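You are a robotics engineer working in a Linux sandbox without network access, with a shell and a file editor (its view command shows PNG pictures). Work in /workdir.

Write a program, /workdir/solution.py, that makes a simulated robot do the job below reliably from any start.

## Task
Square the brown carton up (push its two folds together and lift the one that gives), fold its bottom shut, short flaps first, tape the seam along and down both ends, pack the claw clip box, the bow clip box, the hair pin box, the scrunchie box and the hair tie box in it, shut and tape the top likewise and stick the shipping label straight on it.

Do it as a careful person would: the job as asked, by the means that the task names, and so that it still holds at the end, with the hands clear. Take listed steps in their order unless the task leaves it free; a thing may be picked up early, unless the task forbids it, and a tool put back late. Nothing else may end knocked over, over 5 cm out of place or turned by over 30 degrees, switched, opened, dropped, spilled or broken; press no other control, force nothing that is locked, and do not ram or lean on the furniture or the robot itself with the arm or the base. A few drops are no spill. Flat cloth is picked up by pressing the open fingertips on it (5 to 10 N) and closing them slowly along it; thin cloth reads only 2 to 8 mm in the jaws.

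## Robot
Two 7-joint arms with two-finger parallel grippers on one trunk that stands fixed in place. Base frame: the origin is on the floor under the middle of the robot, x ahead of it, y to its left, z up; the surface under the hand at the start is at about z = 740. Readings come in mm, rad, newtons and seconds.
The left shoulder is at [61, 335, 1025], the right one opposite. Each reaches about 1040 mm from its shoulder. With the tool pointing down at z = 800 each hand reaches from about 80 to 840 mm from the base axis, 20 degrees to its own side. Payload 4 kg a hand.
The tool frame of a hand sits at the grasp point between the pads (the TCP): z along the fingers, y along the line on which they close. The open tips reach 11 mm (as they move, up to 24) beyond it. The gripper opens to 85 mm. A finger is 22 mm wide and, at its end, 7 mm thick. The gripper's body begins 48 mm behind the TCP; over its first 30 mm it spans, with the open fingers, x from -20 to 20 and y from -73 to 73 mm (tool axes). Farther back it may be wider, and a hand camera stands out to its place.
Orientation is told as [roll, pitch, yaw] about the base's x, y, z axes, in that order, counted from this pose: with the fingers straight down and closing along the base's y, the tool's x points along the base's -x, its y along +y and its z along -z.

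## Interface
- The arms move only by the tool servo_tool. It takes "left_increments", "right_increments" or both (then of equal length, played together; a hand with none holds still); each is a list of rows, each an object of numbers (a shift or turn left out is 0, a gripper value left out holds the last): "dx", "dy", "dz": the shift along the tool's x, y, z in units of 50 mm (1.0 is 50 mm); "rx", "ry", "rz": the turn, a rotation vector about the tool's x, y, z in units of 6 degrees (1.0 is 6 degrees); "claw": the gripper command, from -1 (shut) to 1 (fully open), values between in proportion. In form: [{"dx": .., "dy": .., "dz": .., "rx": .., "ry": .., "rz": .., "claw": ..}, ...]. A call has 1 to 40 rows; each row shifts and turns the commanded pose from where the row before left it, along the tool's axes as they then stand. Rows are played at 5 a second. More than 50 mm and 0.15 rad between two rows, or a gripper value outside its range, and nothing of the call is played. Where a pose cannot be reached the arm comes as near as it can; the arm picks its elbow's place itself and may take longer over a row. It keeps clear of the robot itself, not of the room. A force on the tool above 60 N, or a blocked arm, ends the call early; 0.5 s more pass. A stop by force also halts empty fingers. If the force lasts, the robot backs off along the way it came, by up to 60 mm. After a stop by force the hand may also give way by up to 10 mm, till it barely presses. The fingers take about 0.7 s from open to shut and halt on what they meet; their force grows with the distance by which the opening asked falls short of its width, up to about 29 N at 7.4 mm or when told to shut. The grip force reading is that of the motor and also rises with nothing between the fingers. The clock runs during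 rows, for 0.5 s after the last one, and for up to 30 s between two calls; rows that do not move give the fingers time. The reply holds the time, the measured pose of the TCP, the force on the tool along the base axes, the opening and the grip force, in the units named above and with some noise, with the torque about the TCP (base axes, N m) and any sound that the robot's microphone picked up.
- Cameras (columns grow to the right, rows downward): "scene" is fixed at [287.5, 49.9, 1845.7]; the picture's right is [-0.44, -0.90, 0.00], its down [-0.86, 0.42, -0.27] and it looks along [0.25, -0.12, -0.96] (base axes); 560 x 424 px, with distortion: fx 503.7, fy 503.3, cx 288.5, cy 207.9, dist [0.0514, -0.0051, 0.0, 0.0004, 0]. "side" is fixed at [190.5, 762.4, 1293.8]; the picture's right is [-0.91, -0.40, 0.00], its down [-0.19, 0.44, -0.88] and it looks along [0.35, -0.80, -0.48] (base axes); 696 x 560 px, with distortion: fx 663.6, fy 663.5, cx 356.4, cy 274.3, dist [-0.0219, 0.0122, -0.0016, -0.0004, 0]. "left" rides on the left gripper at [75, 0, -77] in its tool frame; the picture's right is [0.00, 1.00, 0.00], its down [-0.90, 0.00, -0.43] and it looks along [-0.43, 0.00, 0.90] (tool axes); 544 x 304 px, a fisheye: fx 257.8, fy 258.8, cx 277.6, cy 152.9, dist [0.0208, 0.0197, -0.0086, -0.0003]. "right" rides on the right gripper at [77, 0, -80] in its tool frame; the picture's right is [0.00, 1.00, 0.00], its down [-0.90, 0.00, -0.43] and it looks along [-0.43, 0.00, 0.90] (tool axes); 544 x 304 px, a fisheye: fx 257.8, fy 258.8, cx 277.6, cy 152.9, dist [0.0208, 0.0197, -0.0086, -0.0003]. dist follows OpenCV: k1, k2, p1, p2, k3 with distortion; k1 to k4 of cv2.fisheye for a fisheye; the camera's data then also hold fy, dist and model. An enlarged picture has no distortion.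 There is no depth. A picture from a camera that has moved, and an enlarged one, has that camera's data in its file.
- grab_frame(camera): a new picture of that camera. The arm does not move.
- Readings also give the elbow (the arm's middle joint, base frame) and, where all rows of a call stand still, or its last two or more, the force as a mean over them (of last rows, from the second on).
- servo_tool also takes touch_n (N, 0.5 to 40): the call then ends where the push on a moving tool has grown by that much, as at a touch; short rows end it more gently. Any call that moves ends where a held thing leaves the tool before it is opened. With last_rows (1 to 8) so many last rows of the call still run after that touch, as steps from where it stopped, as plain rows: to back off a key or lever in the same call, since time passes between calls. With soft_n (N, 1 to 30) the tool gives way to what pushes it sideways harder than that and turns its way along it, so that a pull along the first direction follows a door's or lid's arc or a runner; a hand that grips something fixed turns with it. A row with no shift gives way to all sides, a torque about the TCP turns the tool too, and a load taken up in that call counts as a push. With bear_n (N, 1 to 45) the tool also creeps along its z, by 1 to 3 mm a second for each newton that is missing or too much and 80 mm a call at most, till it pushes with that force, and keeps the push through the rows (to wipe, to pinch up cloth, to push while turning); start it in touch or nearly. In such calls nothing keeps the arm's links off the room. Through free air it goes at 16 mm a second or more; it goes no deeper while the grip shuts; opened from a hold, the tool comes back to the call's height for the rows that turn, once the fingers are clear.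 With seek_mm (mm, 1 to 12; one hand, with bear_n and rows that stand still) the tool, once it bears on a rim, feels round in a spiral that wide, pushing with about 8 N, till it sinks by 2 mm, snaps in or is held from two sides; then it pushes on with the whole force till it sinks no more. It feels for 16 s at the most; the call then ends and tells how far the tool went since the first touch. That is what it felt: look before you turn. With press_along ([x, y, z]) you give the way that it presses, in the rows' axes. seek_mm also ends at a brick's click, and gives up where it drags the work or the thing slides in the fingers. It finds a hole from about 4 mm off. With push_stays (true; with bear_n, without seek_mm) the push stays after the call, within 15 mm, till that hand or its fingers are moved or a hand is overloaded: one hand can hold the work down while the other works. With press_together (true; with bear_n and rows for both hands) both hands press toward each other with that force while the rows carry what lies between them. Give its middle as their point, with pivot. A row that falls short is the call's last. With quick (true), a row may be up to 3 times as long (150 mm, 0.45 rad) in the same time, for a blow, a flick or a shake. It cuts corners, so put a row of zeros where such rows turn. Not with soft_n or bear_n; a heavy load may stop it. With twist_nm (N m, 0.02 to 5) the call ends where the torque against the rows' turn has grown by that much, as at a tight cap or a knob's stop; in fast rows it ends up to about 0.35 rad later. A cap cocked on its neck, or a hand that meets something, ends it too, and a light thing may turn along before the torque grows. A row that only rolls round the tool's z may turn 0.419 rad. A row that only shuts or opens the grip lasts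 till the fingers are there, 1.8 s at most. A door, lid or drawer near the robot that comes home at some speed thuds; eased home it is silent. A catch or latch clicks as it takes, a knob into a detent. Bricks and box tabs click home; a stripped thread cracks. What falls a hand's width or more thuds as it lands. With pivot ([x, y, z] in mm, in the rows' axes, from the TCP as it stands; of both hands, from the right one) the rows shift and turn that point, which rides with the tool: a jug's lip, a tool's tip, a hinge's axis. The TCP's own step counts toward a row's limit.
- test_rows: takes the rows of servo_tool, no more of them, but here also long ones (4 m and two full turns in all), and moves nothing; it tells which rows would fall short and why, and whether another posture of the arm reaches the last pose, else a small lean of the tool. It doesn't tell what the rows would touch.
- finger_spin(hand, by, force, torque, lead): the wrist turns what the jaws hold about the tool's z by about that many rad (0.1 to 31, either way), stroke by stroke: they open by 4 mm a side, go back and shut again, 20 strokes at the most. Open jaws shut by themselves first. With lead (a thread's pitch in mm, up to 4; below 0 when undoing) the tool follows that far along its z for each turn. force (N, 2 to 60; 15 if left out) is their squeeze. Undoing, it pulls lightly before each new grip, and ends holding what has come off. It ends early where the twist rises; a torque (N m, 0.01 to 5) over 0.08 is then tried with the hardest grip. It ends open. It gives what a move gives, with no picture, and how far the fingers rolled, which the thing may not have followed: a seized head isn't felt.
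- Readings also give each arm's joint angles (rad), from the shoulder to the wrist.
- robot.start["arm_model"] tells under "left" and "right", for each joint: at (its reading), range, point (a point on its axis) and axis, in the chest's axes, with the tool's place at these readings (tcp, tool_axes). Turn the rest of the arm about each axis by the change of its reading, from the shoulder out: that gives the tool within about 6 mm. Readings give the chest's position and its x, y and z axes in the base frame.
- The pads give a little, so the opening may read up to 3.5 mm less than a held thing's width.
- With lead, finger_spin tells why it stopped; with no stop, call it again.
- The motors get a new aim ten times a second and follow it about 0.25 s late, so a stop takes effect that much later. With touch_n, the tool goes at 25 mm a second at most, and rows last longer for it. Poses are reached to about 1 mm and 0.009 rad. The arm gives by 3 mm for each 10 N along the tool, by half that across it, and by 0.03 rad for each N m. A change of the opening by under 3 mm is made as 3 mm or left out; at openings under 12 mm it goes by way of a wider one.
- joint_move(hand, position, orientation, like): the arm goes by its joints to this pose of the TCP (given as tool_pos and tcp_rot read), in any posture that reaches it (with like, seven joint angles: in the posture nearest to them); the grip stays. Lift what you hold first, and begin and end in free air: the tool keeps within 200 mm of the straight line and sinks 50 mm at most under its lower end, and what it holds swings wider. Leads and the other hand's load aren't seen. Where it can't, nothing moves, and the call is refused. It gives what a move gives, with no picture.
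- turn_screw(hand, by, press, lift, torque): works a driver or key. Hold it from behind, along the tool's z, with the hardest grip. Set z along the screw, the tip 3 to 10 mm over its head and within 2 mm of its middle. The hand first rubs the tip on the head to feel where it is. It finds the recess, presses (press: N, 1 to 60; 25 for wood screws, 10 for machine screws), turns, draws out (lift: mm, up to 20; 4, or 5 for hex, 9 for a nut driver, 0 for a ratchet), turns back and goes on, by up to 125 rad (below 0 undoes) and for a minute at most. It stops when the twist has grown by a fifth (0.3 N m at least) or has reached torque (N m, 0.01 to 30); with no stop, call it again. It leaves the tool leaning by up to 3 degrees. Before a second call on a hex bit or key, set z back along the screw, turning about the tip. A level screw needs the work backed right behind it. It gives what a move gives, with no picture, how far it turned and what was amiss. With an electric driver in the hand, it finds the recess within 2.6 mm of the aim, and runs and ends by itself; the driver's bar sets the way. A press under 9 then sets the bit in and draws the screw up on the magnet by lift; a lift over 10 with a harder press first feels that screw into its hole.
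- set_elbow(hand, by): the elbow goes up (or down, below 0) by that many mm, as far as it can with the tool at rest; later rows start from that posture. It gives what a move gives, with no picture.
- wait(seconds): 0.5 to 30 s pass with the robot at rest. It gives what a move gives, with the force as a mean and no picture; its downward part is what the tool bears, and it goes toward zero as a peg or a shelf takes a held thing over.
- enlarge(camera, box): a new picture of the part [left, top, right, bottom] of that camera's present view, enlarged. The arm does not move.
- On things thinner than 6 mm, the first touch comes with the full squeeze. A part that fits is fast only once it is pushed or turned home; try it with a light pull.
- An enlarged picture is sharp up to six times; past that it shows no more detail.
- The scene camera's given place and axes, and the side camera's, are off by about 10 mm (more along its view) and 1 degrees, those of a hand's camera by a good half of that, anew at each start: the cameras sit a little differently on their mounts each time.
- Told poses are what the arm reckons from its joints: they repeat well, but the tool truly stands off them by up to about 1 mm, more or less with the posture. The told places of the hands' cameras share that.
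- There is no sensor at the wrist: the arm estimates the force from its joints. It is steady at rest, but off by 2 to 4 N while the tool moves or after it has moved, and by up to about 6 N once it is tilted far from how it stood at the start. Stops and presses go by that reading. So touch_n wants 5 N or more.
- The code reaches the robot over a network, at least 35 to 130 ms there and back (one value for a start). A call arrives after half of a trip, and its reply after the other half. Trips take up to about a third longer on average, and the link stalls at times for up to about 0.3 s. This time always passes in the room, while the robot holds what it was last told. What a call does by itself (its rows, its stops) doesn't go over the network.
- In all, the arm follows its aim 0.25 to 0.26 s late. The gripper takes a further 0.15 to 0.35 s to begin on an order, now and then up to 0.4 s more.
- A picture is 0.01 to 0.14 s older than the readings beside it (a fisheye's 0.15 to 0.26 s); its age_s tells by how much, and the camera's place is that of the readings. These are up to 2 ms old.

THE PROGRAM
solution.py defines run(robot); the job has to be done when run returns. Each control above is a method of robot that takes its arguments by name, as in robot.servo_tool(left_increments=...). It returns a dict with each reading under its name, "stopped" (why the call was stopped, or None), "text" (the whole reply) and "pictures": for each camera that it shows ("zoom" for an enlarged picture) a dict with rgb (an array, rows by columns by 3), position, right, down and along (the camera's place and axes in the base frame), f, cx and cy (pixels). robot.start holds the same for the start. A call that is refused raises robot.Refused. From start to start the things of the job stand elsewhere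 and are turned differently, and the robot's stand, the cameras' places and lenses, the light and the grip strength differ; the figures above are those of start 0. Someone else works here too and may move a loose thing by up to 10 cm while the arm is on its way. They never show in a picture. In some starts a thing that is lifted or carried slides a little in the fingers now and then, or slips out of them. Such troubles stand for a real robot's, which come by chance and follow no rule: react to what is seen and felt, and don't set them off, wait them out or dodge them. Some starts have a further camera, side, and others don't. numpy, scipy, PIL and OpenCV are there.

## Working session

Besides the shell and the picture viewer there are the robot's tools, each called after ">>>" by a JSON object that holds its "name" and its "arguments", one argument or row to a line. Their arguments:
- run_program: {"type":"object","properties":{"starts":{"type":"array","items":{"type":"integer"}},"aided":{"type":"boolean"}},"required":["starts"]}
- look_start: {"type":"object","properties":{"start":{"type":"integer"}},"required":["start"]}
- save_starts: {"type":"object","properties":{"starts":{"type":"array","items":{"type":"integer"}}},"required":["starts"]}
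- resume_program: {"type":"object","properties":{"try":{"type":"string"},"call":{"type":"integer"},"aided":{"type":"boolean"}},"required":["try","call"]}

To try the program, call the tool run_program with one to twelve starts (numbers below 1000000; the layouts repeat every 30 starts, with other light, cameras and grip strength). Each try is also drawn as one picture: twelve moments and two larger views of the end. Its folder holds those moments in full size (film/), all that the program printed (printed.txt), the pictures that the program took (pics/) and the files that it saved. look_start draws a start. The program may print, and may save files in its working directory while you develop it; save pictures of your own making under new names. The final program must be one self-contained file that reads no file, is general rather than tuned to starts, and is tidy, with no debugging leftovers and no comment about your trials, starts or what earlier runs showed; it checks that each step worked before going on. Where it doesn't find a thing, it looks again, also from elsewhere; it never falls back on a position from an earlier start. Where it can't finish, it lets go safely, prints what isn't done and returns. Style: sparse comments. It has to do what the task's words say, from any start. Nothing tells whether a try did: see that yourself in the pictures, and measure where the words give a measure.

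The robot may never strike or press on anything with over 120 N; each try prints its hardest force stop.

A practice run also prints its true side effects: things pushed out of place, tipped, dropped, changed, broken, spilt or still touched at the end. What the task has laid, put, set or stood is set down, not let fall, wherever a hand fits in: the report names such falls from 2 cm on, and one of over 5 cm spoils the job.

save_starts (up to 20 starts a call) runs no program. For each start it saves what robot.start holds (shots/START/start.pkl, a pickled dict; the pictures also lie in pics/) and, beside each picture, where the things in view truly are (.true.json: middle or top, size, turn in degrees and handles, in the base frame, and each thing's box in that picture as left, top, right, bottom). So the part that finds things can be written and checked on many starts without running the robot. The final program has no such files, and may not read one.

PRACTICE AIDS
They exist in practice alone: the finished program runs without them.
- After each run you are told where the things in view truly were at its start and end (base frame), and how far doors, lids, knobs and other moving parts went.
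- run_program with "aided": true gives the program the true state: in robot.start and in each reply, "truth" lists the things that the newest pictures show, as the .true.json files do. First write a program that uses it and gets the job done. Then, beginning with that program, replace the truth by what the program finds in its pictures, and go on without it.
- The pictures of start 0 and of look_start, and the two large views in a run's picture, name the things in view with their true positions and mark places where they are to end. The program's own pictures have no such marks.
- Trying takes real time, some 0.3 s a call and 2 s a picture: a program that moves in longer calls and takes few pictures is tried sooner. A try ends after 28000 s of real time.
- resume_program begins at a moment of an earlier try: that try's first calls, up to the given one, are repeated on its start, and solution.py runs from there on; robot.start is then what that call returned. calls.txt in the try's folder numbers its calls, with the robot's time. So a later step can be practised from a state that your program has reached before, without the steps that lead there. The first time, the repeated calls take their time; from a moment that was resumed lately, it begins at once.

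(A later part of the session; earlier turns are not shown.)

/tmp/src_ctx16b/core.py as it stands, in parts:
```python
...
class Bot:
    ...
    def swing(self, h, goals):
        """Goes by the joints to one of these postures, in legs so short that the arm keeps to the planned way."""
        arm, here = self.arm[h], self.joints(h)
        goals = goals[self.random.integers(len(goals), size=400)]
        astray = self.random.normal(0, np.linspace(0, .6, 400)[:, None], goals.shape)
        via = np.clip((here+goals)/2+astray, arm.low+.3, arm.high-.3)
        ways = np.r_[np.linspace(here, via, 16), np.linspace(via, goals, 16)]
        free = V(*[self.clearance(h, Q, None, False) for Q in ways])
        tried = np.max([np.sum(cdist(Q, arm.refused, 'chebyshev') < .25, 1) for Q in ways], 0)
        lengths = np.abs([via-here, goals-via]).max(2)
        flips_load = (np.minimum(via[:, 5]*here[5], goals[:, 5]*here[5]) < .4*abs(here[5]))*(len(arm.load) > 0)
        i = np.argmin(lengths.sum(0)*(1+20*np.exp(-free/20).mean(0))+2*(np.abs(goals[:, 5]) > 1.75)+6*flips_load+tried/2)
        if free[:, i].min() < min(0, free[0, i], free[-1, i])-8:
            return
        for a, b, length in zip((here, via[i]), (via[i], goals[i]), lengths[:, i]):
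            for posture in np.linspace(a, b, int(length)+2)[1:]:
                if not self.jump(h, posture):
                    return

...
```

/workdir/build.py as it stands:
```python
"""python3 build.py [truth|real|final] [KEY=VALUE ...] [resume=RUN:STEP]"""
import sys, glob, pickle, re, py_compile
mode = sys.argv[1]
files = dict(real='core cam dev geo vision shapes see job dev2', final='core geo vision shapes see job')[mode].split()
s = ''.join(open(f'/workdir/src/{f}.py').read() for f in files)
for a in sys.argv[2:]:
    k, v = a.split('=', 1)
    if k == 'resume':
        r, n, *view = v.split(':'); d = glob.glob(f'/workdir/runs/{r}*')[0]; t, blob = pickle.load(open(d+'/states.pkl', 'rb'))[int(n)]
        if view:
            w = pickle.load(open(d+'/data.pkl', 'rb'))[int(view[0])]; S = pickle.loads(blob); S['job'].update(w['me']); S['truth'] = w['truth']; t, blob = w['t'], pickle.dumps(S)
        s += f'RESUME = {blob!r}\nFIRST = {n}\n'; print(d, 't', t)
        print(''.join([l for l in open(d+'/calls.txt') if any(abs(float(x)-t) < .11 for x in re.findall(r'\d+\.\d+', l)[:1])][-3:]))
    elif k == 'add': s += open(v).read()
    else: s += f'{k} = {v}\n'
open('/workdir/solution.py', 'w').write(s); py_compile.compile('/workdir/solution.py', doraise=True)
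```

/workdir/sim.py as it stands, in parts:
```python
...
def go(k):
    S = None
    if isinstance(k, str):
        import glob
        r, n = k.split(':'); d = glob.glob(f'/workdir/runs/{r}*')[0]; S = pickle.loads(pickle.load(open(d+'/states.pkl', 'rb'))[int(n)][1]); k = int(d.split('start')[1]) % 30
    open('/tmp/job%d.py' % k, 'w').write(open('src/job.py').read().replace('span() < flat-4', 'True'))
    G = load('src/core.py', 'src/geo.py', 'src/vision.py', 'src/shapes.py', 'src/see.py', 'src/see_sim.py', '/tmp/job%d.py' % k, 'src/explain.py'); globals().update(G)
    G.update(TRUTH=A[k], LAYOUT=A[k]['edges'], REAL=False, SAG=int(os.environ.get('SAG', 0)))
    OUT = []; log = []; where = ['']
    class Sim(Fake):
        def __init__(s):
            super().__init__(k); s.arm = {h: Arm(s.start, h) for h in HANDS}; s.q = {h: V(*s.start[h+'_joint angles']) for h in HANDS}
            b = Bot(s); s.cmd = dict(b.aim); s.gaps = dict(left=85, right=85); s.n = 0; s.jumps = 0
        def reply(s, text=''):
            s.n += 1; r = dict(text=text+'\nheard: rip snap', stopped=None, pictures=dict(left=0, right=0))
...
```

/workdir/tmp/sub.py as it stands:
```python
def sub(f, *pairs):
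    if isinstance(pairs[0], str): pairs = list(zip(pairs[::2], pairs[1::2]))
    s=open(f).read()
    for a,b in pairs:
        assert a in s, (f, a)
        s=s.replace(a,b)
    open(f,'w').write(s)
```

```bash
cd /workdir && head -5 runs/100_start433/calls.txt; wc -l runs/100_start433/calls.txt; grep -n "joint_move" runs/100_start433/calls.txt | head -80; ls -t tmp | head -20
```

```text
1 1.8 s set_elbow
2 2.5 s servo_tool
3 4.9 s servo_tool
4 8.4 s servo_tool
5 9.4 s servo_tool
788 runs/100_start433/calls.txt
7:7 13.6 s joint_move
8:8 16.7 s joint_move
9:9 19.4 s joint_move
10:10 22.1 s joint_move
26:26 39.6 s joint_move
27:27 41.9 s joint_move
28:28 44.4 s joint_move
52:52 77.7 s joint_move
53:53 81.3 s joint_move
61:61 102.3 s joint_move
62:62 105.0 s joint_move
71:71 122.1 s joint_move
72:72 125.1 s joint_move
73:73 127.8 s joint_move
74:74 130.5 s joint_move
75:75 133.3 s joint_move
91:91 166.6 s joint_move
92:92 169.1 s joint_move
93:93 172.3 s joint_move
124:124 242.8 s joint_move
125:125 245.2 s joint_move
126:126 248.5 s joint_move
127:127 251.9 s joint_move
143:143 274.7 s joint_move
144:144 277.6 s joint_move
145:145 280.5 s joint_move
158:158 301.6 s joint_move
159:159 305.1 s joint_move
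160:160 308.3 s joint_move
161:161 311.4 s joint_move
183:183 347.8 s joint_move
184:184 350.5 s joint_move
185:185 353.3 s joint_move
205:205 398.2 s joint_move
206:206 400.7 s joint_move
207:207 402.9 s joint_move
208:208 405.2 s joint_move
241:241 471.3 s joint_move
242:242 474.2 s joint_move
243:243 478.1 s joint_move
248:248 485.4 s joint_move
249:249 488.2 s joint_move
250:250 490.7 s joint_move
251:251 493.2 s joint_move
280:280 570.3 s joint_move
281:281 573.6 s joint_move
282:282 576.8 s joint_move
283:283 579.9 s joint_move
326:326 663.6 s joint_move
327:327 667.3 s joint_move
330:330 673.0 s joint_move
331:331 678.4 s joint_move
333:333 681.8 s joint_move
342:342 704.5 s joint_move
343:343 707.1 s joint_move
344:344 710.1 s joint_move
347:347 716.4 s joint_move
348:348 719.4 s joint_move
349:349 722.3 s joint_move
350:350 725.2 s joint_move
366:366 747.7 s joint_move
367:367 750.4 s joint_move
377:377 776.3 s joint_move
378:378 779.9 s joint_move
379:379 783.0 s joint_move
380:380 786.0 s joint_move
395:395 807.0 s joint_move
396:396 809.2 s joint_move
397:397 811.4 s joint_move
409:409 828.2 s joint_move
410:410 830.7 s joint_move
411:411 833.3 s joint_move
414:414 839.8 s joint_move
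415:415 842.9 s joint_move
416:416 846.2 s joint_move
417:417 849.5 s joint_move
492:492 976.4 s joint_move
493:493 978.4 s joint_move
595:595 1159.8 s joint_move
596:596 1162.2 s joint_move
op3.py
op2.py
op.py
m.png
e.py
hk.py
ref.py
lag2.py
lag.py
v.py
s.txt
g3.py
g2.py
g1.py
sim14a.txt
k9.py
t3.py
sim_all.txt
mr.py
q.py
```

```bash
cd /workdir && cat src/job.py | sed -n 1,420p
```

```text
class Job(Eyes):
    """The steps. Each looks first, so that it can be taken up again after a mishap."""

    def __init__(self, robot):
        super().__init__(robot)
        self.spot = self.seam = self.gun_home = self.gun_rest = self.way_back = self.pinch = self.laid_with = None
        self.gun_taken = self.tape_laid = False

    def attempt(self, step, *args):
        for again in range(9):
            try:
                if again:
                    self.let_go()
                step(*args)
                return True
            except Exception as trouble:
                print(f'{step.__name__}: {trouble}')
        return False

    def let_go(self):
        """Sets down what the hands hold and takes them clear."""
        self.carrying.clear()
        self.wait(1)
        if not self.gun_taken or self.gap('left') < 10:
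            self.note_empty_hand()
        if self.way_back:
            self.put_box_back()
        for h in HANDS*2:
            with suppress(Failed):
                self.withdraw_gun() if h == 'left' and self.gun_taken else self.withdraw(h)
            self.free_elbow()
        if self.gun_taken:
            self.park('right')
            self.put_gun_back()
        with suppress(Failed):
            self.park('right', 85)
        self.park('left', None if self.pinch else 85)
        self.park('right', 85)

    def withdraw(self, h):
        p, R = self.aim[h] = self.pose(h)
        if p[2] < 950:
            if h == 'right' or not self.pinch:
                self.grip(h, min(85, self.gap(h)+12))
            self.go(h, (p-40*R[:, 2]+10*Z, R), step=10)
            self.nudge(h, Z*max(0, 980-self.aim[h][0][2]), step=25)

    # Squaring up

    def make_room(self):
        """Slides the flat carton until it lies across the robot's front and the hands fit at its folds and flaps."""
        fingers = V(*[(side*(FLAT/2+a), b, z) for side in (1, -1) for a, z in ((5, 30), (23, 5), (30, 30), (38, 55))
                      for b in (-z/2-9, 0, z/2+9)])
        balls = [balls_at(at_folds(-FLAT/2*X, X, (side, 0), 0, -7), Arm.HAND)[0] for side in (1, -1)]
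        wrist = V((-73, -325, 440), (-33, -325, 440))
        steps = np.arange(-96, 97, 6)
        moves = V(*[(x, y, yaw) for x in steps for y in steps for yaw in range(-102, -77, 4)])

        def room(points, shifts, yaws):
            return self.room.distance(placed(points, middle+shifts, yaws), ('table', 'carton')).min(1)

        def room_at_folds(shifts, yaws):
            hands = [self.room.distance(placed(B[:, :3], middle+shifts, yaws), ('table', 'carton'))-B[:, 3] for B in balls]
            better_hand = np.max([free.min(1) for free in hands], 0)
            return np.min([room(fingers, shifts, yaws), room(wrist, shifts, yaws)-45, better_hand], 0)

        for need in (3, 1, -1, -4, -7):
            middle, u = self.place, self.axis
            yaw = bearing(u)
            if abs(yaw+90) < 15 and room_at_folds(0*Z[None], V(yaw))[0] > need and middle[0] > self.room.edge+110:
                return middle-FLAT/2*u, u
            shifts, yaws = moves*(1, 1, 0), moves[:, 2]
            margin = np.minimum.reduce([room_at_folds(shifts, yaws)-8, room(FLAT_RIM, shifts, yaws)-3,
                                        room(FLAT_RIM, shifts/2, (yaws+yaw)/2)+5, middle[0]+shifts[:, 0]-self.room.edge-125])
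            far_right = np.maximum(0, -120-middle[1]-shifts[:, 1])
            best = np.argmax(20*np.minimum(margin, 0)+np.minimum(margin, 20)-.2*norm(shifts)-np.abs(yaws+90)-far_right)
            self.slide_carton(middle+shifts[best], yaws[best])
            self.see_carton()
        raise Failed('no room beside the folds')

    def slide_carton(self, place, yaw):
        """Its way curves round whatever its corners would sweep."""
        k, steps = np.linspace(0, 1, 13), range(-40, 41, 5)
        yaws, straight = yaw+(1-k)*wrap(bearing(self.axis)-yaw), np.linspace(self.place, place, 13)

        def cost(way):
            room = self.room.distance(placed(FLAT_RIM, way, yaws), ('table', 'carton')).min(1)
            return np.exp(-np.r_[room, way[:, 0]-self.room.edge-110]/6).sum()+.01*norm(way-straight).sum()

        places = min((straight+np.outer(np.sin(np.pi*k), (x, y, 0)) for x in steps for y in steps), key=cost)
        routes = [first_good([sliding(places, yaws, reach, side) for side in (1, -1)], lambda route: self.ease(h, route))
                  for h, reach in zip(HANDS, (-150, 130))]
        pairs = list(zip(*routes))
        self.stage_both(pairs, 0)
        self.confirm_carton(*HANDS)
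        self.both(pairs[1])
        self.place, self.axis = place, heading(yaw)
        self.both(*pairs[2:-1], step=4)
        self.both(pairs[-1], step=25)

    def push_folds(self):
        fold, u = self.make_room()

        def opening(stance, slide):
            angles = [*range(28, 50, 2), *range(50, 93, 3), *range(88, 46, -4)]
            slid = np.maximum.accumulate(np.interp(angles, (42, 80), (0, slide)))
            path = [at_folds(fold+s*u, u, stance, a, np.interp(a, (26, 50), (14, 2))) for a, s in zip(angles, slid)]
            away = [shift(path[-1][0], 5*Z-12*u), shift(path[-1][1], 40*u-8*Z)]
            return path+[away, lifted(away, 110)]

        def route(i, stance):
            return [pair[i] for pair in [at_folds(fold, u, stance, 0, -7, z) for z in (130, 0)]+opening(stance, slide)]

        def both_at(*how):
            return [at_folds(fold, u, stance, *how)[i] for i, stance in enumerate(stances)]

        def span():
            return norm(np.subtract(*[p+R[:, 2]*tip_reach(0) for p, R in map(self.pose, HANDS)]))

        slide = first_good(range(0, 111, 10), lambda s: self.hand_room([p[0] for p in opening((1, 0), s)[15:-2]]), 3)
        stances = [first_good(STANCES, lambda s: self.ease(h, route(i, s)), 15) for i, h in enumerate(HANDS)]
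        pairs = list(zip(route(0, stances[0]), route(1, stances[1])))
        self.stage_both(pairs, 0)
        self.confirm_carton(*HANDS)
        self.both(both_at(0, -7, 18))
        if self.both(both_at(0, -7, 1.5), step=4, touch_n=12):
            raise Failed('a finger met something beside the fold')
        for height, press in ((-1.2, 26), (0, 30), (-2, 31)):
            self.both(both_at(0, -7, height), both_at(0, 9, height), both_at(6, 9, height), both_at(6, press, height), step=3)
            flat = span()
            self.both(*[both_at(a, np.interp(a, (14, 26), (press, 14)), height) for a in range(7, 27)])
            if span() < flat-4:
                break
            self.both(both_at(10, 9, height), both_at(0, 5, height), step=5)
        else:
            raise Failed('the folds do not give')
        self.place, self.shear = fold+(slide+165)*u, 38
        self.both(*pairs[2:19])
        # A fingertip that stays caught on top of the fold must not bear down on the rising wall.
        caught = np.clip(self.lag('right')[2], 0, 9)*Z
        self.both(*[(left, shift(right, caught)) for left, right in pairs[19:-2]])
        self.both(pairs[-2], step=8)
        self.both(pairs[-1])

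    def set_creases(self):
        """Bends the walls past square and holds them there, since card springs back."""
        u, v, angle = self.axis, across(self.axis), self.shear
        fold = self.place-(105+75*np.cos(angle*DEG))*u

        def pressing(aside):
            R = lean(turn(Z, aside) @ v, Z, 52)
            return [touching(fold+105*u-out*v+z*Z, Z, R, 60) for out, z in ((135, 130), (135, 30), (108, 12), (108, -1.5))]

        def pushing(stance):
            path = [at_right_wall(fold, u, a, stance) for a in (*np.arange(max(26, angle-14), 130, 4), 131)]
            return [shift(path[0], 15*u+120*Z), shift(path[0], 15*u)]+path

        stance = first_good(STANCES, lambda s: self.ease('right', pushing(s)), 15)
        push = pushing(stance)
        self.park('right')
        with self.kept_free(np.concatenate(balls_at(push, Arm.WRIST))):
            hold = first_good(map(pressing, (0, 10, -10)), lambda route: self.ease('left', route, alone=False), 10)
            self.stage('left', hold, 60)
        self.go('left', *hold[1:3], step=25)
        self.go('left', hold[3], step=4)
        self.stage('right', push, 0)
        self.confirm_carton('right')
        self.go('right', push[1], step=25)
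        self.place, self.shear = fold+108*u, 88
        self.go('right', *push[2:])
        self.wait(20)
        self.go('right', *[at_right_wall(fold, u, a, stance) for a in range(128, 60, -5)])
        self.nudge('right', 20*u, step=8)
        self.nudge('right', 130*Z)
        self.note_carton()
        self.park('right')
        self.go('left', hold[2], step=6)
        self.go('left', hold[1], hold[0])

    def square_up(self):
        for _ in range(6):
            self.see_carton()
            if self.shear > 84:
                return
            if self.shear < 18:
                self.push_folds()
            else:
                self.set_creases()
        raise Failed('the carton does not stay square')

    # Turning

    def roominess(self, h, poses, spots, yaws, skip=(), load=NO_LOAD):
        """For each spot and yaw of the carton, the margin that wrist and hand keep in poses given in its axes."""
        balls = np.r_[Arm.WRIST, Arm.HAND, load]
        P = placed(balls_at(poses, balls)[..., :3], spots, yaws)
        reach = norm(P[:, :, 0]-self.arm[h].shoulder)
        free = self.room.distance(P, ('table', 'carton', *skip))-balls[:, 3]+15*(np.arange(len(balls)) > 1)
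        return np.minimum.reduce([free.min((1, 2)), reach.min(1)-250, 720-reach.max(1)])

    def work_place(self):
        """The spot and the heading of the seam that leave most room for all the work."""
        x, y, yaws = V(*[(x, y, a) for x in range(400, 581, 10) for y in range(-160, 101, 10) for a in range(36, 61, 4)]).T
        spots, here = np.c_[x, y, 0*x], TABLE*Z
        around = V(*[(a, b, TABLE+12) for a in np.linspace(-130, 130, 7) for b in np.linspace(-145, 145, 7)
                     if np.hypot(a, b) < 165])
        margins = [self.room.distance(spots[:, None]+around, ('table', 'carton')).min(1)+20,
                   x-self.room.edge-95, y-self.room.wall-490]
        tops = TOP_UPSIDE_DOWN, TOP_UPRIGHT
        margins += [self.roominess('left', taping(here, X, top, SAGGED, *TAPE_PASS), spots, yaws, ('gun',), gun_balls(SAGGED))
                    for top in tops]
        flaps = [pair for top in tops for a in (-18, 45, 95)
                 for pair in (at_short_flaps(here, X, top, a), at_long_flaps(here, X, top, a, 62))]
        for i, h in enumerate(HANDS):
            rolling = sum(turning((here, -Y, 180), (here, -Y, 270), h, 45, 35, 180), [])
            margins += [self.roominess(h, [pair[i] for pair in flaps], spots, yaws),
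                        self.roominess(h, rolling[::3], spots, 0*yaws)]
        cost = np.exp(-np.array(margins)/15).sum(0)+1e-4*norm(spots-V(490, -50, 0))
        return spots[cost.argmin()]+here, heading(yaws[cost.argmin()])

    def turn_carton(self, place, axis, roll):
        """Takes the carton between both hands by its end walls."""
        start, end = (self.place, self.axis, self.roll), (place, axis, roll)
        if roll == self.roll:
            options = [(tilt, slope, 0) for slope in (60, 70, 45) for tilt in (15, -25, 0, 35)]
        else:
            options = [(tilt, slope, 180) for slope in (27, 35, 20, 45) for tilt in (45, 35, 57)]
        routes = [turning(start, end, h, *first_good(options, lambda o: self.ease(h, sum(turning(start, end, h, *o), []))))
                  for h in HANDS]
        come, carry, leave = [list(zip(*part)) for part in zip(*routes)]
        self.stage_both(come+carry+leave, 56)
        self.confirm_carton(*HANDS)
        self.both(come[1])
        self.both(come[2], step=10)
        self.both(carry[0], step=3)
        if roll != self.roll:
            self.flaps = OPEN
        self.place, self.axis, self.roll = end
        self.both(*carry[1:-1], step=12)
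        self.both(carry[-1], step=3)
        self.both(leave[0], step=3)
        self.both(leave[1], step=12)
        self.both(leave[2])

    def turn_to(self, roll):
        self.spot, self.seam = self.work_place()
        for _ in range(7):
            self.see_carton()
            if self.roll >= roll:
                return
            ready = abs(wrap(bearing(self.axis)+90)) < 18 and norm(self.place-self.spot) < 70
            self.turn_carton(self.spot, -Y, self.roll+90*ready)
        raise Failed('the carton does not turn over')

    def line_up(self):
        """Looks at the carton and sets it right if it is off its place."""
        for _ in range(3):
            self.see_carton()
            if abs(wrap(bearing(-self.axis)-bearing(self.seam))) < 6 and norm(self.place-self.spot) < 22:
                return
            self.turn_carton(self.spot, -self.seam, self.roll)
        raise Failed('the carton does not stay in its place')

    # Flaps

    def bend_flaps(self, paths, seconds):
        """Both hands bend two opposite flaps at once, so that the carton stays where it is, and crease them."""

        def outline(path):
            return [lifted(path[0], 45), *path[::5], path[-1], path[len(path)//2], lifted(path[len(path)//2], 70)]

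        path = first_good(paths, lambda p: self.ease_both(outline(p)), 15)
        self.stage_both(outline(path), 0)
        self.confirm_carton(*HANDS)
        self.both(path[0], step=12)
        self.both(*path[1:], touch_n=25)
        self.wait(seconds)
        reached = np.argmin([norm(left[0]-self.aim['left'][0]) for left, _ in path])
        self.both(*path[reached:min(reached-1, len(path)//2):-2] or path[:1])
        self.both(lifted([self.aim[h] for h in HANDS], 70), step=15)

    def fold_short_flaps(self):
        """Creased this far, they spring back no higher than level."""
        self.line_up()
        if self.flaps[2:].max() > 12:
            self.spread_long_flaps()
        where = self.place, -self.axis, self.top()
        self.bend_flaps([[at_short_flaps(*where, a) for a in range(-18, 153, 5)]], 12)
        self.flaps = np.r_[90, 90, self.flaps[2:]]
        self.see_carton()
        if self.flaps[:2].min() < 60:
            raise Failed('a short flap does not stay folded')

    def fold_long_flaps(self):
        self.line_up()
        where, start = (self.place, -self.axis, self.top()), round(self.flaps[2:].min())
        self.bend_flaps([[at_long_flaps(*where, start-30, slope, max(0, -.7*start)),
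                          *[at_long_flaps(*where, a, slope) for a in range(start-30, 96, 4)]] for slope in (55, 62)], 6)
        self.flaps = V(90, 90, 50, 50)
        self.see_carton()
        if self.flaps[2:].min() < 38:
            raise Failed('a long flap does not stay folded')

    def spread_long_flaps(self):
        self.line_up()
        where, start = (self.place, -self.axis, self.top()), round(self.flaps[2:].max())
        self.bend_flaps([[in_long_flaps(*where, a) for a in range(-12-max(start, 0), 61, 4)]], 2)
        self.flaps = np.r_[self.flaps[:2], -30, -30]
        self.see_carton()
        if self.flaps[2:].max() > -15:
            raise Failed('a long flap does not stay open')

    def hold_seam(self):
        where = self.place, -self.axis, self.top()
        seams = [on_seam(*where, *way) for way in ((60, 0), (50, 0), (60, 6), (55, 12))]
        gun_way = [self.aim['left']]+taping(*where, self.in_hand, TAPE_START[::2], TAPE_FIRST_END[3::3])
        with self.kept_free(self.sweep('left', self.joints('left'), gun_way)):
            routes = [[shift(seam, 80*Z), seam, beside_seam(*where)] for seam in seams]
            route = first_good(routes, lambda r: self.ease('right', r, alone=False), 13)
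            self.stage('right', route, 50)
        self.confirm_carton('right')
        self.go('right', shift(route[1], 60*Z))
        self.go('right', shift(route[1], -7*Z), step=4)
        self.flaps = OPEN+90
        self.note_carton()

    # Taping

    def note_empty_hand(self):
        self.gun_taken, self.arm['left'].load, self.arm['left'].bend = False, NO_LOAD, 0

    def tape_route(self, grip):
        where = self.place, -self.axis, self.top()
        return [before_taping(*where, grip)]+taping(*where, grip, *TAPE_PASS)

    def right_gun(self, gun):
        on_edge = gun[1][2, 2] > -.7
        righting = off_its_edge if on_edge else off_its_back
        ways = [righting(gun, self.gun_home, side, about) for about in (0, 180) for side in (1, -1)]
        come, pivot, carry = first_good(ways, lambda way: self.ease('left', sum(way, []), ('gun',)), 15)
        self.stage('left', come+pivot+carry, 85 if on_edge else 55, ('gun',))
        if self.go('left', come[1], step=8, touch_n=12):
            raise Failed('the hand met something on its way to the gun')
        self.grip('left', 0 if on_edge else 20.5)
        self.go('left', *pivot, step=5)
        self.grip('left', 0)
        self.note_gun(*self.gun_home)
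        self.go('left', *carry[:-1], step=8, angle=3)
        self.grip('left', 85 if on_edge else 55)
        self.go('left', carry[-1], step=8)

    def take_gun(self):
        """Lifted in a light grip, the gun tips until its handle bears on the hand, and then sits firmly."""
        for _ in range(3):
            gun = self.see_gun()
            if gun[1][2, 2] > .7:
                break
            self.right_gun(gun)
        else:
            raise Failed('the gun does not lie right side up')

        def route(slant):
            pick = holding(*gun, gun_grip(slant, 183.5))
            return [shift(pick, 110*Z), pick, shift(pick, 190*np.sin((38-slant)*DEG)*Z), shift(pick, 190*Z)]

        def ease(bend):
            self.arm['left'].bend = bend
            picking = max(self.ease('left', route(s), ('gun',)) for s in (16, 4))
            return min(picking, self.ease('left', self.tape_route(SAGGED), ('carton', 'gun')))

        self.arm['left'].bend = max((1, -1), key=ease)
        slant = first_good((20, 16, 12, 8, 4), lambda s: self.ease('left', route(s), ('gun',)), 15)
        above, pick, tipped, high = route(slant)
        self.stage('left', [above, pick, high], 55, ('gun',))
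        self.go('left', shift(pick, 45*Z))
        self.confirm('tape gun', gun[0], fit_gun([self.view('left')], gun))
        if self.go('left', pick, step=8, touch_n=12):
            raise Failed('the hand met something on its way to the gun')
        self.grip('left', 20.5)
        if not 19 < self.gap('left') < 27:
            raise Failed('the handle is not between the fingers')
        if self.gun_home is None:
            self.gun_home, self.gun_rest = gun, shift(pick, -4*gun[1][:, 0])
        self.gun_taken, self.in_hand = True, SAGGED
        self.room.drop('gun')
        self.note_grip()
        self.go('left', tipped, step=4)
        self.grip('left', 0)
        self.carrying.add('left')
        self.go('left', high, step=15)

    def withdraw_gun(self):
        self.aim['left'] = self.pose('left')
        roller = held(self.aim['left'], self.in_hand)[0]
        if roller[2] < self.top()+40 and norm((roller-self.place)[:2]) < 200:
            if roller[2] < self.top()+5:
                self.nudge('left', 20*self.axis*np.sign((roller-self.place) @ self.axis)-20*across(self.axis), step=6)
            self.nudge('left', Z*(self.top()+60-roller[2])-60*across(self.axis), step=12)

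    def put_gun_back(self):
        self.stage('left', [shift(self.gun_rest, 190*Z), self.gun_rest], None, ('gun', 'leaflet'))
        self.go('left', shift(self.gun_rest, 120*Z), step=20)
        self.go('left', shift(self.gun_rest, Z), step=6)
        self.carrying.discard('left')
        self.grip('left', 50)
        self.note_empty_hand()
        self.note_gun(*self.gun_home)
        self.nudge('left', 40*Z, step=10)
        self.nudge('left', 150*Z)

    def return_gun(self):
        if not self.gun_taken:
            self.take_gun()
        self.park('right')
        self.put_gun_back()
        (roller, axes), (home, home_axes) = self.see_gun(), self.gun_home
        if norm(roller-home) > 30 or norm(rotvec(axes.T @ home_axes)) > 10*DEG:
            raise Failed('the gun does not lie where it lay')
```

```bash
cd /workdir && cat tmp/op3.py; python3 tmp/op3.py | tail -40; cat tmp/sub.py
```

```text
import io, contextlib
with contextlib.redirect_stdout(io.StringIO()): exec(open('tmp/op.py').read())
allrows=rows
exec(open('tmp/op2.py').read().split('rows=[]')[0])
R=[r for r in allrows if r[1]=='r']
for r in sorted([r for r in R if r[3] is not None], key=lambda r:-np.abs(r[3]-r[2]).max())[:15]:
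    print(r[0][:3], r[2], '%.1f'%np.abs(r[3]-r[2]).max(), 'elbow', int(A['r'].elbow(r[2])[1]), int(A['r'].elbow(r[3])[1]))
Q=np.array([r[2] for r in R]); O=np.array([r[3] is not None and np.abs(r[3]-r[2]).max()>.39 for r in R])
for lo,hi in ((-2,-.85),(-.85,-.55),(-.55,-.25),(-.25,.25),(.25,2)):
    print('j2',lo,[ '%d/%d'%(np.sum(m&O),np.sum(m)) for a,b in ((0,.35),(.35,.8),(.8,3)) for m in [(Q[:,1]>lo)&(Q[:,1]<hi)&(abs(Q[:,5])>=a)&(abs(Q[:,5])<b)]])
086 [ 0.  -0.9 -0.   1.7  1.1  0.1  0.9] 2.1 elbow -335 -123
099 [-0.1 -1.1  0.1  1.5  1.8 -0.3 -1.9] 1.9 elbow -298 -217
070 [-0.4  0.  -0.6  2.2  0.   0.9 -0.3] 1.6 elbow -334 -328
070 [-0.4  0.  -0.5  2.2  0.   0.9 -0.4] 0.8 elbow -334 -334
070 [-0.  -0.7 -0.2  1.1  1.5 -0.1 -2.6] 0.8 elbow -335 -481
086 [ 0.  -0.8  0.5  1.3  2.1 -0.5 -2.2] 0.7 elbow -336 -241
086 [-0.1 -0.6  0.2  1.7  1.7 -0.1 -2.8] 0.7 elbow -311 -163
099 [ 0.  -0.6 -0.1  1.   1.3  0.1 -2.3] 0.6 elbow -335 -450
075 [ 0.2  0.5  0.5  0.7  1.5 -0.  -2.1] 0.5 elbow -295 -302
091 [ 0.4 -0.6 -0.2  1.7  0.5  0.3  1.1] 0.5 elbow -428 -469
099 [ 0.8 -0.   0.7  1.4 -0.2  1.7 -2.1] 0.5 elbow -331 -334
075 [-0.2 -0.  -0.1  1.7  1.2 -0.1  0.3] 0.4 elbow -335 -335
075 [-1.4  0.  -1.   0.7  2.7 -1.1 -2.7] 0.4 elbow -326 -330
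091 [ 0.2  0.  -0.4  1.9  1.3  0.2 -0.6] 0.4 elbow -336 -334
091 [ 0.1  0.  -0.7  1.5  1.   0.  -0.1] 0.4 elbow -337 -335
j2 -2 ['2/2', '0/0', '0/1']
j2 -0.85 ['5/8', '1/3', '0/12']
j2 -0.55 ['0/30', '0/17', '0/98']
j2 -0.25 ['3/138', '0/146', '4/596']
j2 0.25 ['1/126', '0/147', '0/1166']
def sub(f, *pairs):
    if isinstance(pairs[0], str): pairs = list(zip(pairs[::2], pairs[1::2]))
    s=open(f).read()
    for a,b in pairs:
        assert a in s, (f, a)
        s=s.replace(a,b)
    open(f,'w').write(s)
```

```bash
cd /workdir && sed -n 420,900p src/job.py
```

```text
            raise Failed('the gun does not lie where it lay')
        self.gun_home = None

    def run_tape(self):
        where = self.place, -self.axis, self.top()

        def poses(*stretches):
            return taping(*where, self.in_hand, *stretches)

        self.stage('left', self.tape_route(self.in_hand), None, ('carton', 'gun'), True)
        self.see_grip()
        self.hold_seam()
        self.see_grip()
        self.go('left', *poses(TAPE_START), step=15)
        self.heard = ''
        self.go('left', *poses(TAPE_FIRST_END), step=3.5)
        if 'rip' not in self.heard:
            raise Failed('the tape did not take')
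        self.in_hand = shift(self.in_hand, X*(2.5-self.lag('left')[2]))
        aside = beside_seam(*where)
        self.nudge('right', 25*Z, step=6)
        self.go('right', shift(aside, 25*Z), step=10, gap=0)
        self.go('right', shift(aside, -8*Z), step=4)
        self.go('left', *poses(TAPE_TOP), step=5)
        self.go('left', *poses(TAPE_FAR_END), step=3)
        for tilt in range(50, 17, -4):
            depth = np.interp(tilt, (18, 34), (-38, -51))
            self.go('left', *poses([(107+(62-tilt)*.15, depth, tilt)]), step=4, angle=2)
            if 'snap' in self.heard:
                break
        else:
            raise Failed('the tape was not cut')
        self.tape_laid = True
        self.go('left', *poses([(150, depth, tilt)]), step=5)
        self.go('left', *poses(TAPE_LEAVE[1:]), step=20, angle=5)
        self.nudge('right', 30*Z, step=10)
        self.nudge('right', 90*Z+30*across(self.axis))

    def tape_seam(self):
        if not self.tape_laid:
            self.line_up()
            self.park('right')
            self.take_gun()
            self.run_tape()
        if self.gun_home is not None:
            self.return_gun()
        taped, self.tape_laid = self.seam_is_taped(), False
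        if not taped:
            raise Failed('the tape does not run along the seam and down both ends')

    # Packing

    def grip_box(self, name, span):
        self.grip('right', span-5)
        if abs(self.gap('right')-span+1) > 3:
            raise Failed(f'the {name} is not between the fingers')

    def free_spot(self):
        spots = MAP[::8, :280:8].reshape(-1, 3)+(TABLE+10)*Z
        reach = norm(spots-self.arm['right'].shoulder)
        room = [self.room.distance(spots, ('table',)), spots[:, 0]-self.room.edge+20, reach-300, 780-reach]
        return at_height(spots[np.min(room, 0).argmax()], TABLE)

    def lay_flat(self, name):
        """Takes a box that has not landed flat to a free spot and leans it till it topples."""
        size, spot = BOXES[name], self.free_spot()
        for _ in range(3):
            box = self.see_box(name)
            if abs(box[1][2, 2]) > .85:
                return box
            path = self.choose('right', [toppling(box, size, spot, way, side) for way in (1, -1) for side in (1, -1)], ())
            self.stage('right', path, size[2]+16, ())
            if self.go('right', path[1], step=6, touch_n=8):
                self.nudge('right', 2*Z)
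            self.grip_box(name, size[2])
            self.boxes[name] = spot
            self.go('right', *path[2:4], step=15)
            self.go('right', path[4], step=5, touch_n=12)
            self.grip('right', size[2]+8)
            self.go('right', *path[5:], step=8)
        raise Failed(f'the {name} does not lie flat')

    def pack(self, name, aside, floor, lengthwise=False):
        """Sets a box down aside from the carton's middle, at the height floor."""
        self.park('left')
        if self.is_packed(name):
            return
        if norm(self.place-self.spot) > 30:
            self.line_up()
            self.park('left')
        box = self.lay_flat(name)
        middle, along = box[0], level(box[1][:, 0])
        length, width, height = BOXES[name]
        span, hold = (length if lengthwise else width), min(height-8, 17)
        inward = -np.sign(aside)*across(-self.axis)
        outward = middle-at_height(self.arm['right'].shoulder, middle[2])
        tilt = turn(across(outward), -np.interp(norm(outward), (660, 740), (0, 9)))

        def route(x):
            R = tilt @ lean(-x, Z, 85)
            pick = at_tip(middle+(height/2-hold)*Z, R, span)
            slope = 90+np.arcsin(R[:, 2] @ x)/DEG
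            rest = at_tip(at_height(self.place-abs(aside)*inward, floor+height-hold), lean(-inward, Z, slope), span)
            above = shift(pick, -90*R[:, 2])
            high = at_height(above[0]-unit(outward)*np.interp(norm(outward), (600, 740), (0, 70)), 970), R
            return [above, pick, above, high, (at_height(rest[0], 970), rest[1]), rest]

        x = across(along) if lengthwise else along
        _, pick, above, high, over, rest = path = self.choose('right', [route(x), route(-x)], ('carton', 'tray'))
        self.stage('right', path, span+11, ('carton', 'tray'))
        self.go('right', shift(pick, -(hold+12)*pick[1][:, 2]))
        self.confirm_box(name, box)
        if self.go('right', pick, step=5, touch_n=12) and norm(self.aim['right'][0]-pick[0]) > 6:
            # Opening under pressure draws aside what a finger has come down on.
            self.play({'right': [self.aim['right']]*12}, {'right': 85}, bear_n=8)
            raise Failed(f'the hand met something on its way to the {name}')
        self.grip_box(name, span)
        self.way_back = name, span, [high, above, pick]
        self.carrying.add('right')
        self.nudge('right', 30*Z, step=8)
        self.go('right', above, high, over, step=25)
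        self.confirm_carton('right')
        self.go('right', rest, step=5, touch_n=12)
        self.carrying.clear()
        self.way_back = None
        self.grip('right', span+8)
        self.nudge('right', -25*rest[1][:, 2], step=6)
        self.go('right', over, step=20)
        if not self.is_packed(name):
            raise Failed(f'the {name} is not in the carton')

    def put_box_back(self):
        (name, span, (high, above, pick)), self.way_back = self.way_back, None
        here = self.aim['right'] = self.pose('right')
        if self.gap('right') < span-3.5:
            self.boxes[name] = here[0]
            return
        if norm((here[0]-pick[0])[:2]) > 40:
            self.go('right', (at_height(here[0], high[0][2]), here[1]), high, above, step=25)
        self.go('right', pick, step=5, touch_n=12)

    # Labelling

    def take_label(self):
        """Peels the label off, held in a way that lets the arm lay it too."""
        self.see_carton()
        label = self.see_label()

        def ease(side, yaw):
            routes = peeling(*label, side), laying(self.place, heading(yaw), label_pinch(side))
            return min(self.ease('left', route) for route in routes)

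        ways = [(side, yaw) for yaw in (bearing(-self.axis), 60, 70, 80, 90) for side in (35, 50, 65, 80)]
        side, yaw = first_good(ways, lambda way: ease(*way), 15)
        if yaw != ways[0][1]:
            self.turn_carton(self.place, -heading(yaw), 270)
            self.see_carton()
        _, before, pinch, peeled, high = path = peeling(*label, side)
        self.stage('left', path, 30)
        self.confirm('label', label[0], fit_label([self.view('left')], label))
        self.go('left', before)
        if self.go('left', pinch, step=8, touch_n=12):
            raise Failed('the hand met something on its way to the label')
        self.grip('left', 0)
        self.pinch = label_pinch(side)
        self.go('left', peeled, step=4)
        self.go('left', high, step=20)

    def lay_label(self):
        """The right hand presses the label's far end on before the left one lets go."""
        where = label_place(self.place, -self.axis), -self.axis
        for _ in range(3):
            path = laying(self.place, -self.axis, self.pinch)[1:]
            self.stage('left', path, 0)
            with self.kept_free(self.sweep('left', self.joints('left'), path, 7)):
                self.stage('right', dabs(*where, (70, 130), (38, 0), (22, 0)), 34, alone=True)
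            believed, self.pinch = self.pinch, None
            self.pinch = self.see_pinch(believed)
            if norm(believed[0]-self.pinch[0]) < 6 and norm(rotvec(believed[1].T @ self.pinch[1])) < 3*DEG:
                break
            self.park('right')
        else:
            raise Failed('the label does not sit still in the hand')
        _, _, low, out, clear = laying(self.place, -self.axis, self.pinch)
        self.confirm_carton('right')
        self.go('left', low, step=5)
        self.go('right', *dabs(*where, (38, 60), (38, 15)))
        self.go('right', *dabs(*where, (38, -5)), step=4)
        self.pinch, self.laid_with = None, self.pinch
        self.go('right', *dabs(*where, (38, 5), (22, 5), (22, -5)), step=4)
        self.grip('left', 14)
        self.go('left', out, step=5)
        self.go('left', clear)
        self.go('right', *dabs(*where, (22, 12)), step=4)
        self.park('left')
        self.nudge('right', 90*Z)

    def check_label(self):
        label = self.see_laid_label()
        if not label:
            # Its glue may have kept it on the finger.
            self.pinch, self.laid_with = self.laid_with, None
            raise Failed('the label is not on the carton')
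        return label[0], level(label[1][:, 0])

    def stick_label(self):
        if not self.laid_with:
            if not self.pinch:
                self.take_label()
            self.lay_label()
        where = self.check_label()
        self.stage('right', dabs(*where, (22, 60), (-40, 0), (41, 0)), 34)
        for along in (22, 5, -12, -27, -40, 41):
            self.go('right', *dabs(*where, (along, 12)), step=12)
            self.go('right', *dabs(*where, (along, -5)), step=4)
            self.go('right', *dabs(*where, (along, 12)), step=4)
        self.nudge('right', 80*Z, step=20)
        if abs(self.check_label()[1] @ across(self.axis)) > np.sin(5*DEG):
            print('The label sits askew.')

    def steps(self):
        return [('find the things', self.survey),
                ('square the carton up', self.square_up),
                ('turn it bottom up', self.turn_to, 90),
                ('fold the short bottom flaps', self.fold_short_flaps),
                ('fold the long bottom flaps', self.fold_long_flaps),
                ('tape the bottom', self.tape_seam),
                ('stand it upright', self.turn_to, 270),
                ('spread the top flaps', self.spread_long_flaps),
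                *[('pack the '+name, self.pack, name, *place) for name, place in PACKING.items()],
                ('fold the short top flaps', self.fold_short_flaps),
                ('fold the long top flaps', self.fold_long_flaps),
                ('tape the top', self.tape_seam),
                ('stick the label on', self.stick_label),
                ('clear the hands', self.let_go)]

    def work(self):
        steps = self.steps()
        while steps and self.attempt(*steps[0][1:]):
            steps.pop(0)
        if steps:
            self.pinch = None
            self.attempt(self.let_go)
            print('Not done:', ', '.join(step[0] for step in steps))


def run(robot):
    Job(robot).work()
```

```bash
cd /workdir && cat > tmp/e.py <<'EOF'
from sub import sub
sub('src/core.py',
"""        i = np.argmin(lengths.sum(0)*(1+20*np.exp(-free/20).mean(0))+2*(np.abs(goals[:, 5]) > 1.75)+6*flips_load+tried/2)
""",
"""        leans_back = ((ways[3:, :, 1] < -.5) & (np.abs(ways[3:, :, 5]) < .8)).any(0)
        awkward = 2*(np.abs(goals[:, 5]) > 1.75)+6*flips_load+6*leans_back+tried/2
        i = np.argmin(lengths.sum(0)*(1+20*np.exp(-free/20).mean(0))+awkward)
""")
EOF
PYTHONPATH=tmp python3 tmp/e.py && (time python3 sim.py 2 13 20 22) 2>&1 | tail -30; nproc
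```

```text
 2 ok calls 573 jumps 114 spot [470. -90.] 60 
13 ok calls 532 jumps 100 spot [480. -40.] 48 
20 ok calls 558 jumps 114 spot [520. -90.] 52 
22 ok calls 574 jumps 118 spot [480. -90.] 52 

real	3m9.634s
user	5m11.500s
sys	0m1.356s
2
```

```bash
cd /workdir && python3 build.py final && awk 'length>130' solution.py | wc -l && wc -l solution.py && diff solution.py /tmp/final_b.py; python3 -m pyflakes solution.py 2>/dev/null | head
```

```text
0
1994 solution.py
479,481c479
<         leans_back = ((ways[3:, :, 1] < -.5) & (np.abs(ways[3:, :, 5]) < .8)).any(0)
<         awkward = 2*(np.abs(goals[:, 5]) > 1.75)+6*flips_load+6*leans_back+tried/2
<         i = np.argmin(lengths.sum(0)*(1+20*np.exp(-free/20).mean(0))+awkward)
---
>         i = np.argmin(lengths.sum(0)*(1+20*np.exp(-free/20).mean(0))+2*(np.abs(goals[:, 5]) > 1.75)+6*flips_load+tried/2)
```

>>> {"name": "run_program", "arguments": {
  "starts": [451,452,453,454,455,456,457,458,459,460,461,463]
}}

```text
start 451: the program ran to its end; ended at 1698 s after 846 calls; force stops 0; side effects: none; picture: runs/101_start451/film.png
truly, at the start (base frame, mm): brown carton middle [383.0, -13.0, 742.0], turned -76.0 degrees; claw clip box middle [395.0, -437.0, 761.0], turned 43.0 degrees; brown carton inside top [345.0, -22.0, 818.0], turned -76.0 degrees; bow clip box middle [470.0, -375.0, 757.0], turned 38.0 degrees; hair pin box middle [436.0, -491.0, 754.0], turned 39.0 degrees; scrunchie box middle [543.0, -449.0, 761.0], turned 45.0 degrees; hair tie box middle [480.0, -538.0, 758.0], turned 42.0 degrees; shipping label middle [467.0, 376.0, 815.0], turned -100.0 degrees; brown carton left wall middle [376.0, 16.0, 748.0], turned to 2.0 degrees (shut 90.0, open 0.0); brown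 carton left bottom flap middle [298.0, -3.0, 748.0], turned to 0.0 degrees (shut 90.0, open 0.0); brown carton left top flap middle [454.0, 35.0, 748.0], turned to 0.0 degrees (shut 90.0, open 0.0); brown carton front bottom flap middle [302.0, -33.0, 742.0], turned to 0.0 degrees (shut 90.0, open 0.0); brown carton front top flap middle [464.0, 7.0, 742.0], turned to 0.0 degrees (shut 90.0, open 0.0); brown carton back wall middle [419.0, -159.0, 751.0], turned to 178.0 degrees (shut 90.0, open 0.0); brown carton back bottom flap middle [337.0, -179.0, 751.0], turned to 0.0 degrees (shut 90.0, open 0.0); white order tray middle [474.0, -456.0, 747.0], turned 41.0 degrees
truly, at the end (base frame, mm): brown carton middle [547.0, -150.0, 788.0], turned -120.0 degrees; claw clip box middle [504.0, -130.0, 761.0], turned 150.0 degrees; brown carton inside top [481.0, -112.0, 748.0], turned -120.0 degrees; bow clip box middle [506.0, -130.0, 790.0], turned 150.0 degrees; hair pin box middle [443.0, -94.0, 757.0], turned -120.0 degrees; scrunchie box middle [442.0, -93.0, 784.0], turned 60.0 degrees; hair tie box middle [482.0, -116.0, 817.0], turned 150.0 degrees; shipping label middle [449.0, -99.0, 835.0], turned -29.0 degrees; label feeder middle [501.0, 371.0, 793.0], turned -100.0 degrees; blue tape gun middle [412.0, 216.0, 769.0], turned -5.0 degrees; brown carton right top flap middle [444.0, -173.0, 827.0], turned to 92.7 degrees (shut 90.0, open 0.0); white order tray middle [474.0, -456.0, 747.0], turned 41.0 degrees; brown carton right wall middle [426.0, -206.0, 787.0], turned to 87.9 degrees (shut 90.0, open 0.0); brown carton front top flap middle [514.0, -131.0, 833.0], turned to 90.1 degrees (shut 90.0, open 0.0); brown carton back top flap middle [445.0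, -97.0, 833.0], turned to 90.1 degrees (shut 90.0, open 0.0); brown carton right bottom flap middle [444.0, -173.0, 746.0], turned to 89.7 degrees (shut 90.0, open 0.0)
truly, parts that move: brown carton left wall turns from 90 (shut) to 0 (open) degrees: 2 at the start, 2 to 90.8 on the way, 87.9 at the end; brown carton left bottom flap turns from 90 (shut) to 0 (open) degrees: 0 at the start, 0 to 148.5 on the way, 89.7 at the end; brown carton left top flap turns from 90 (shut) to 0 (open) degrees: 0 at the start, 0 to 152.1 on the way, 92.2 at the end; brown carton front bottom flap turns from 90 (shut) to 0 (open) degrees: 0 at the start, 0 to 90.3 on the way, 90 at the end; brown carton front top flap turns from 90 (shut) to 0 (open) degrees: 0 at the start, -54.7 to 90.2 on the way, 90.1 at the end; brown carton back wall turns from 90 (shut) to 0 (open) degrees: 178 at the start, 47.8 to 178 on the way, 92.1 at the end; brown carton back bottom flap turns from 90 (shut) to 0 (open) degrees: 0 at the start, 0 to 90.4 on the way, 89.9 at the end; brown carton back top flap turns from 90 (shut) to 0 (open) degrees: 0 at the start, -56.3 to 90.3 on the way, 90.1 at the end
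square_up: a finger met something beside the fold

start 452: the program ran to its end; ended at 1535 s after 739 calls; force stops 1, the hardest at 60 N; side effects: none; picture: runs/101_start452/film.png
truly, at the start (base frame, mm): brown carton middle [441.0, -56.0, 742.0], turned -131.0 degrees; claw clip box middle [390.0, -412.0, 761.0], turned 58.0 degrees; brown carton inside top [411.0, -30.0, 818.0], turned -131.0 degrees; bow clip box middle [447.0, -331.0, 757.0], turned 53.0 degrees; hair pin box middle [445.0, -453.0, 754.0], turned 54.0 degrees; scrunchie box middle [536.0, -384.0, 761.0], turned 60.0 degrees; hair tie box middle [499.0, -487.0, 758.0], turned 57.0 degrees; shipping label middle [471.0, 407.0, 815.0], turned -112.0 degrees; carton leaflet middle [692.0, -15.0, 873.0], turned -87.0 degrees; white order tray middle [472.0, -408.0, 747.0], turned 56.0 degrees; brown carton left wall middle [461.0, -33.0, 748.0], turned to 2.0 degrees (shut 90.0, open 0.0); brown carton left bottom flap middle [400.0, 19.0, 748.0], turned to 0.0 degrees (shut 90.0, open 0.0); blue tape gun middle [417.0, 235.0, 769.0], turned 0.0 degrees; brown carton left top flap middle [522.0, -85.0, 748.0], turned to 0.0 degrees (shut 90.0, open 0.0); brown carton front bottom flap middle [378.0, -1.0, 742.0], turned to 0.0 degrees (shut 90.0, open 0.0); brown carton front top flap middle [505.0, -110.0, 742.0], turned to 0.0 degrees (shut 90.0, open 0.0)
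truly, at the end (base frame, mm): brown carton middle [407.0, -41.0, 861.0], turned -120.0 degrees; claw clip box middle [391.0, -412.0, 761.0], turned 58.0 degrees; brown carton inside top [473.0, -79.0, 901.0], turned -120.0 degrees; bow clip box middle [447.0, -331.0, 757.0], turned 53.0 degrees; hair pin box middle [445.0, -453.0, 754.0], turned 54.0 degrees; scrunchie box middle [537.0, -384.0, 761.0], turned 60.0 degrees; hair tie box middle [499.0, -487.0, 758.0], turned 57.0 degrees; shipping label middle [471.0, 407.0, 815.0], turned -112.0 degrees; brown carton right bottom flap middle [420.0, -173.0, 941.0], turned to 1.4 degrees (shut 90.0, open 0.0); brown carton right wall middle [419.0, -174.0, 861.0], turned to 88.4 degrees (shut 90.0, open 0.0); brown carton back bottom flap middle [533.0, -118.0, 945.0], turned to 8.4 degrees (shut 90.0, open 0.0); label feeder middle [503.0, 394.0, 793.0], turned -112.0 degrees; blue tape gun middle [417.0, 235.0, 769.0], turned 0.0 degrees; white order tray middle [472.0, -409.0, 747.0], turned 56.0 degrees; brown carton left bottom flap middle [525.0, 11.0, 941.0], turned to 1.5 degrees (shut 90.0, open 0.0); brown carton back wall middle [538.0, -121.0, 861.0], turned to 91.6 degrees (shut 90.0, open 0.0)
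truly, parts that move: brown carton left wall turns from 90 (shut) to 0 (open) degrees: 2 at the start, 2 to 91 on the way, 88.4 at the end; brown carton left bottom flap turns from 90 (shut) to 0 (open) degrees: 0 at the start, -1.5 to 2.5 on the way, 1.5 at the end; brown carton left top flap turns from 90 (shut) to 0 (open) degrees: 0 at the start, 0 to 0 on the way, -0 at the end; brown carton front bottom flap turns from 90 (shut) to 0 (open) degrees: 0 at the start, -0.1 to 1.3 on the way, -0 at the end; brown carton front top flap turns from 90 (shut) to 0 (open) degrees: 0 at the start, 0 to 1.5 on the way, 0.3 at the end; brown carton back top flap turns from 90 (shut) to 0 (open) degrees: 0 at the start, -0.5 to 0.4 on the way, 0.4 at the end; brown carton back wall turns from 90 (shut) to 0 (open) degrees: 178 at the start, 49.5 to 178 on the way, 91.6 at the end; brown carton back bottom flap turns from 90 (shut) to 0 (open) degrees: 0 at the start, -1.3 to 9.2 on the way, 8.4 at the end
square_up: stopped in row 10 (right hand): the force on the tool passed its limit at 60 N (the readings are from after the stop); the commanded pose is now the measured one
square_up: the carton is not where it was
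square_up: the carton is not where it was
square_up: the carton is not where it was
square_up: the carton is not where it was
square_up: the carton is not where it was
square_up: the carton is not where it was
fold_short_flaps: a short flap does not stay folded
fold_short_flaps: a short flap does not stay folded
fold_short_flaps: a short flap does not stay folded
fold_short_flaps: a short flap does not stay folded
fold_short_flaps: a short flap does not stay folded
fold_short_flaps: a short flap does not stay folded
fold_short_flaps: a short flap does not stay folded
fold_short_flaps: a short flap does not stay folded
fold_short_flaps: a short flap does not stay folded
Not done: fold the short bottom flaps, fold the long bottom flaps, tape the bottom, stand it upright, spread the top flaps, pack the claw clip box, pack the bow clip box, pack the hair pin box, pack the scrunchie box, pack the hair tie box, fold the short top flaps, fold the long top flaps, tape the top, stick the label on, clear the hands

start 453: the program ran to its end; ended at 1643 s after 827 calls; force stops 0; side effects: none; picture: runs/101_start453/film.png
truly, at the start (base frame, mm): brown carton middle [474.0, -54.0, 742.0], turned -96.0 degrees; claw clip box middle [339.0, -457.0, 761.0], turned 77.0 degrees; brown carton inside top [435.0, -50.0, 818.0], turned -96.0 degrees; bow clip box middle [367.0, -363.0, 757.0], turned 72.0 degrees; hair pin box middle [404.0, -479.0, 754.0], turned 73.0 degrees; scrunchie box middle [469.0, -385.0, 761.0], turned 79.0 degrees; hair tie box middle [466.0, -494.0, 758.0], turned 76.0 degrees; shipping label middle [509.0, 333.0, 815.0], turned -81.0 degrees; white order tray middle [416.0, -428.0, 747.0], turned 75.0 degrees; brown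 carton left top flap middle [557.0, -32.0, 748.0], turned to 0.0 degrees (shut 90.0, open 0.0); brown carton left wall middle [477.0, -24.0, 748.0], turned to 2.0 degrees (shut 90.0, open 0.0); brown carton front top flap middle [558.0, -62.0, 742.0], turned to 0.0 degrees (shut 90.0, open 0.0); carton leaflet middle [757.0, -124.0, 873.0], turned -87.0 degrees; brown carton left bottom flap middle [398.0, -16.0, 748.0], turned to 0.0 degrees (shut 90.0, open 0.0); brown carton right wall middle [457.0, -233.0, 744.0], turned to 2.0 degrees (shut 90.0, open 0.0); brown carton front bottom flap middle [391.0, -46.0, 742.0], turned to 0.0 degrees (shut 90.0, open 0.0)
truly, at the end (base frame, mm): brown carton middle [553.0, -153.0, 787.0], turned -124.0 degrees; claw clip box middle [515.0, -127.0, 761.0], turned 146.0 degrees; brown carton inside top [490.0, -109.0, 748.0], turned -124.0 degrees; bow clip box middle [515.0, -128.0, 790.0], turned 146.0 degrees; hair pin box middle [456.0, -88.0, 757.0], turned -124.0 degrees; scrunchie box middle [451.0, -86.0, 784.0], turned -34.0 degrees; hair tie box middle [494.0, -114.0, 817.0], turned 146.0 degrees; shipping label middle [457.0, -95.0, 835.0], turned -35.0 degrees; label feeder middle [543.0, 339.0, 793.0], turned -81.0 degrees; brown carton right top flap middle [448.0, -168.0, 827.0], turned to 93.1 degrees (shut 90.0, open 0.0); white order tray middle [415.0, -429.0, 747.0], turned 75.0 degrees; blue tape gun middle [480.0, 192.0, 769.0], turned 2.0 degrees; brown carton right wall middle [428.0, -200.0, 787.0], turned to 87.9 degrees (shut 90.0, open 0.0); brown carton front top flap middle [522.0, -131.0, 833.0], turned to 90.0 degrees (shut 90.0, open 0.0); brown carton back top flap middle [455.0, -92.0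, 833.0], turned to 90.0 degrees (shut 90.0, open 0.0); brown carton right bottom flap middle [448.0, -168.0, 745.0], turned to 89.7 degrees (shut 90.0, open 0.0)
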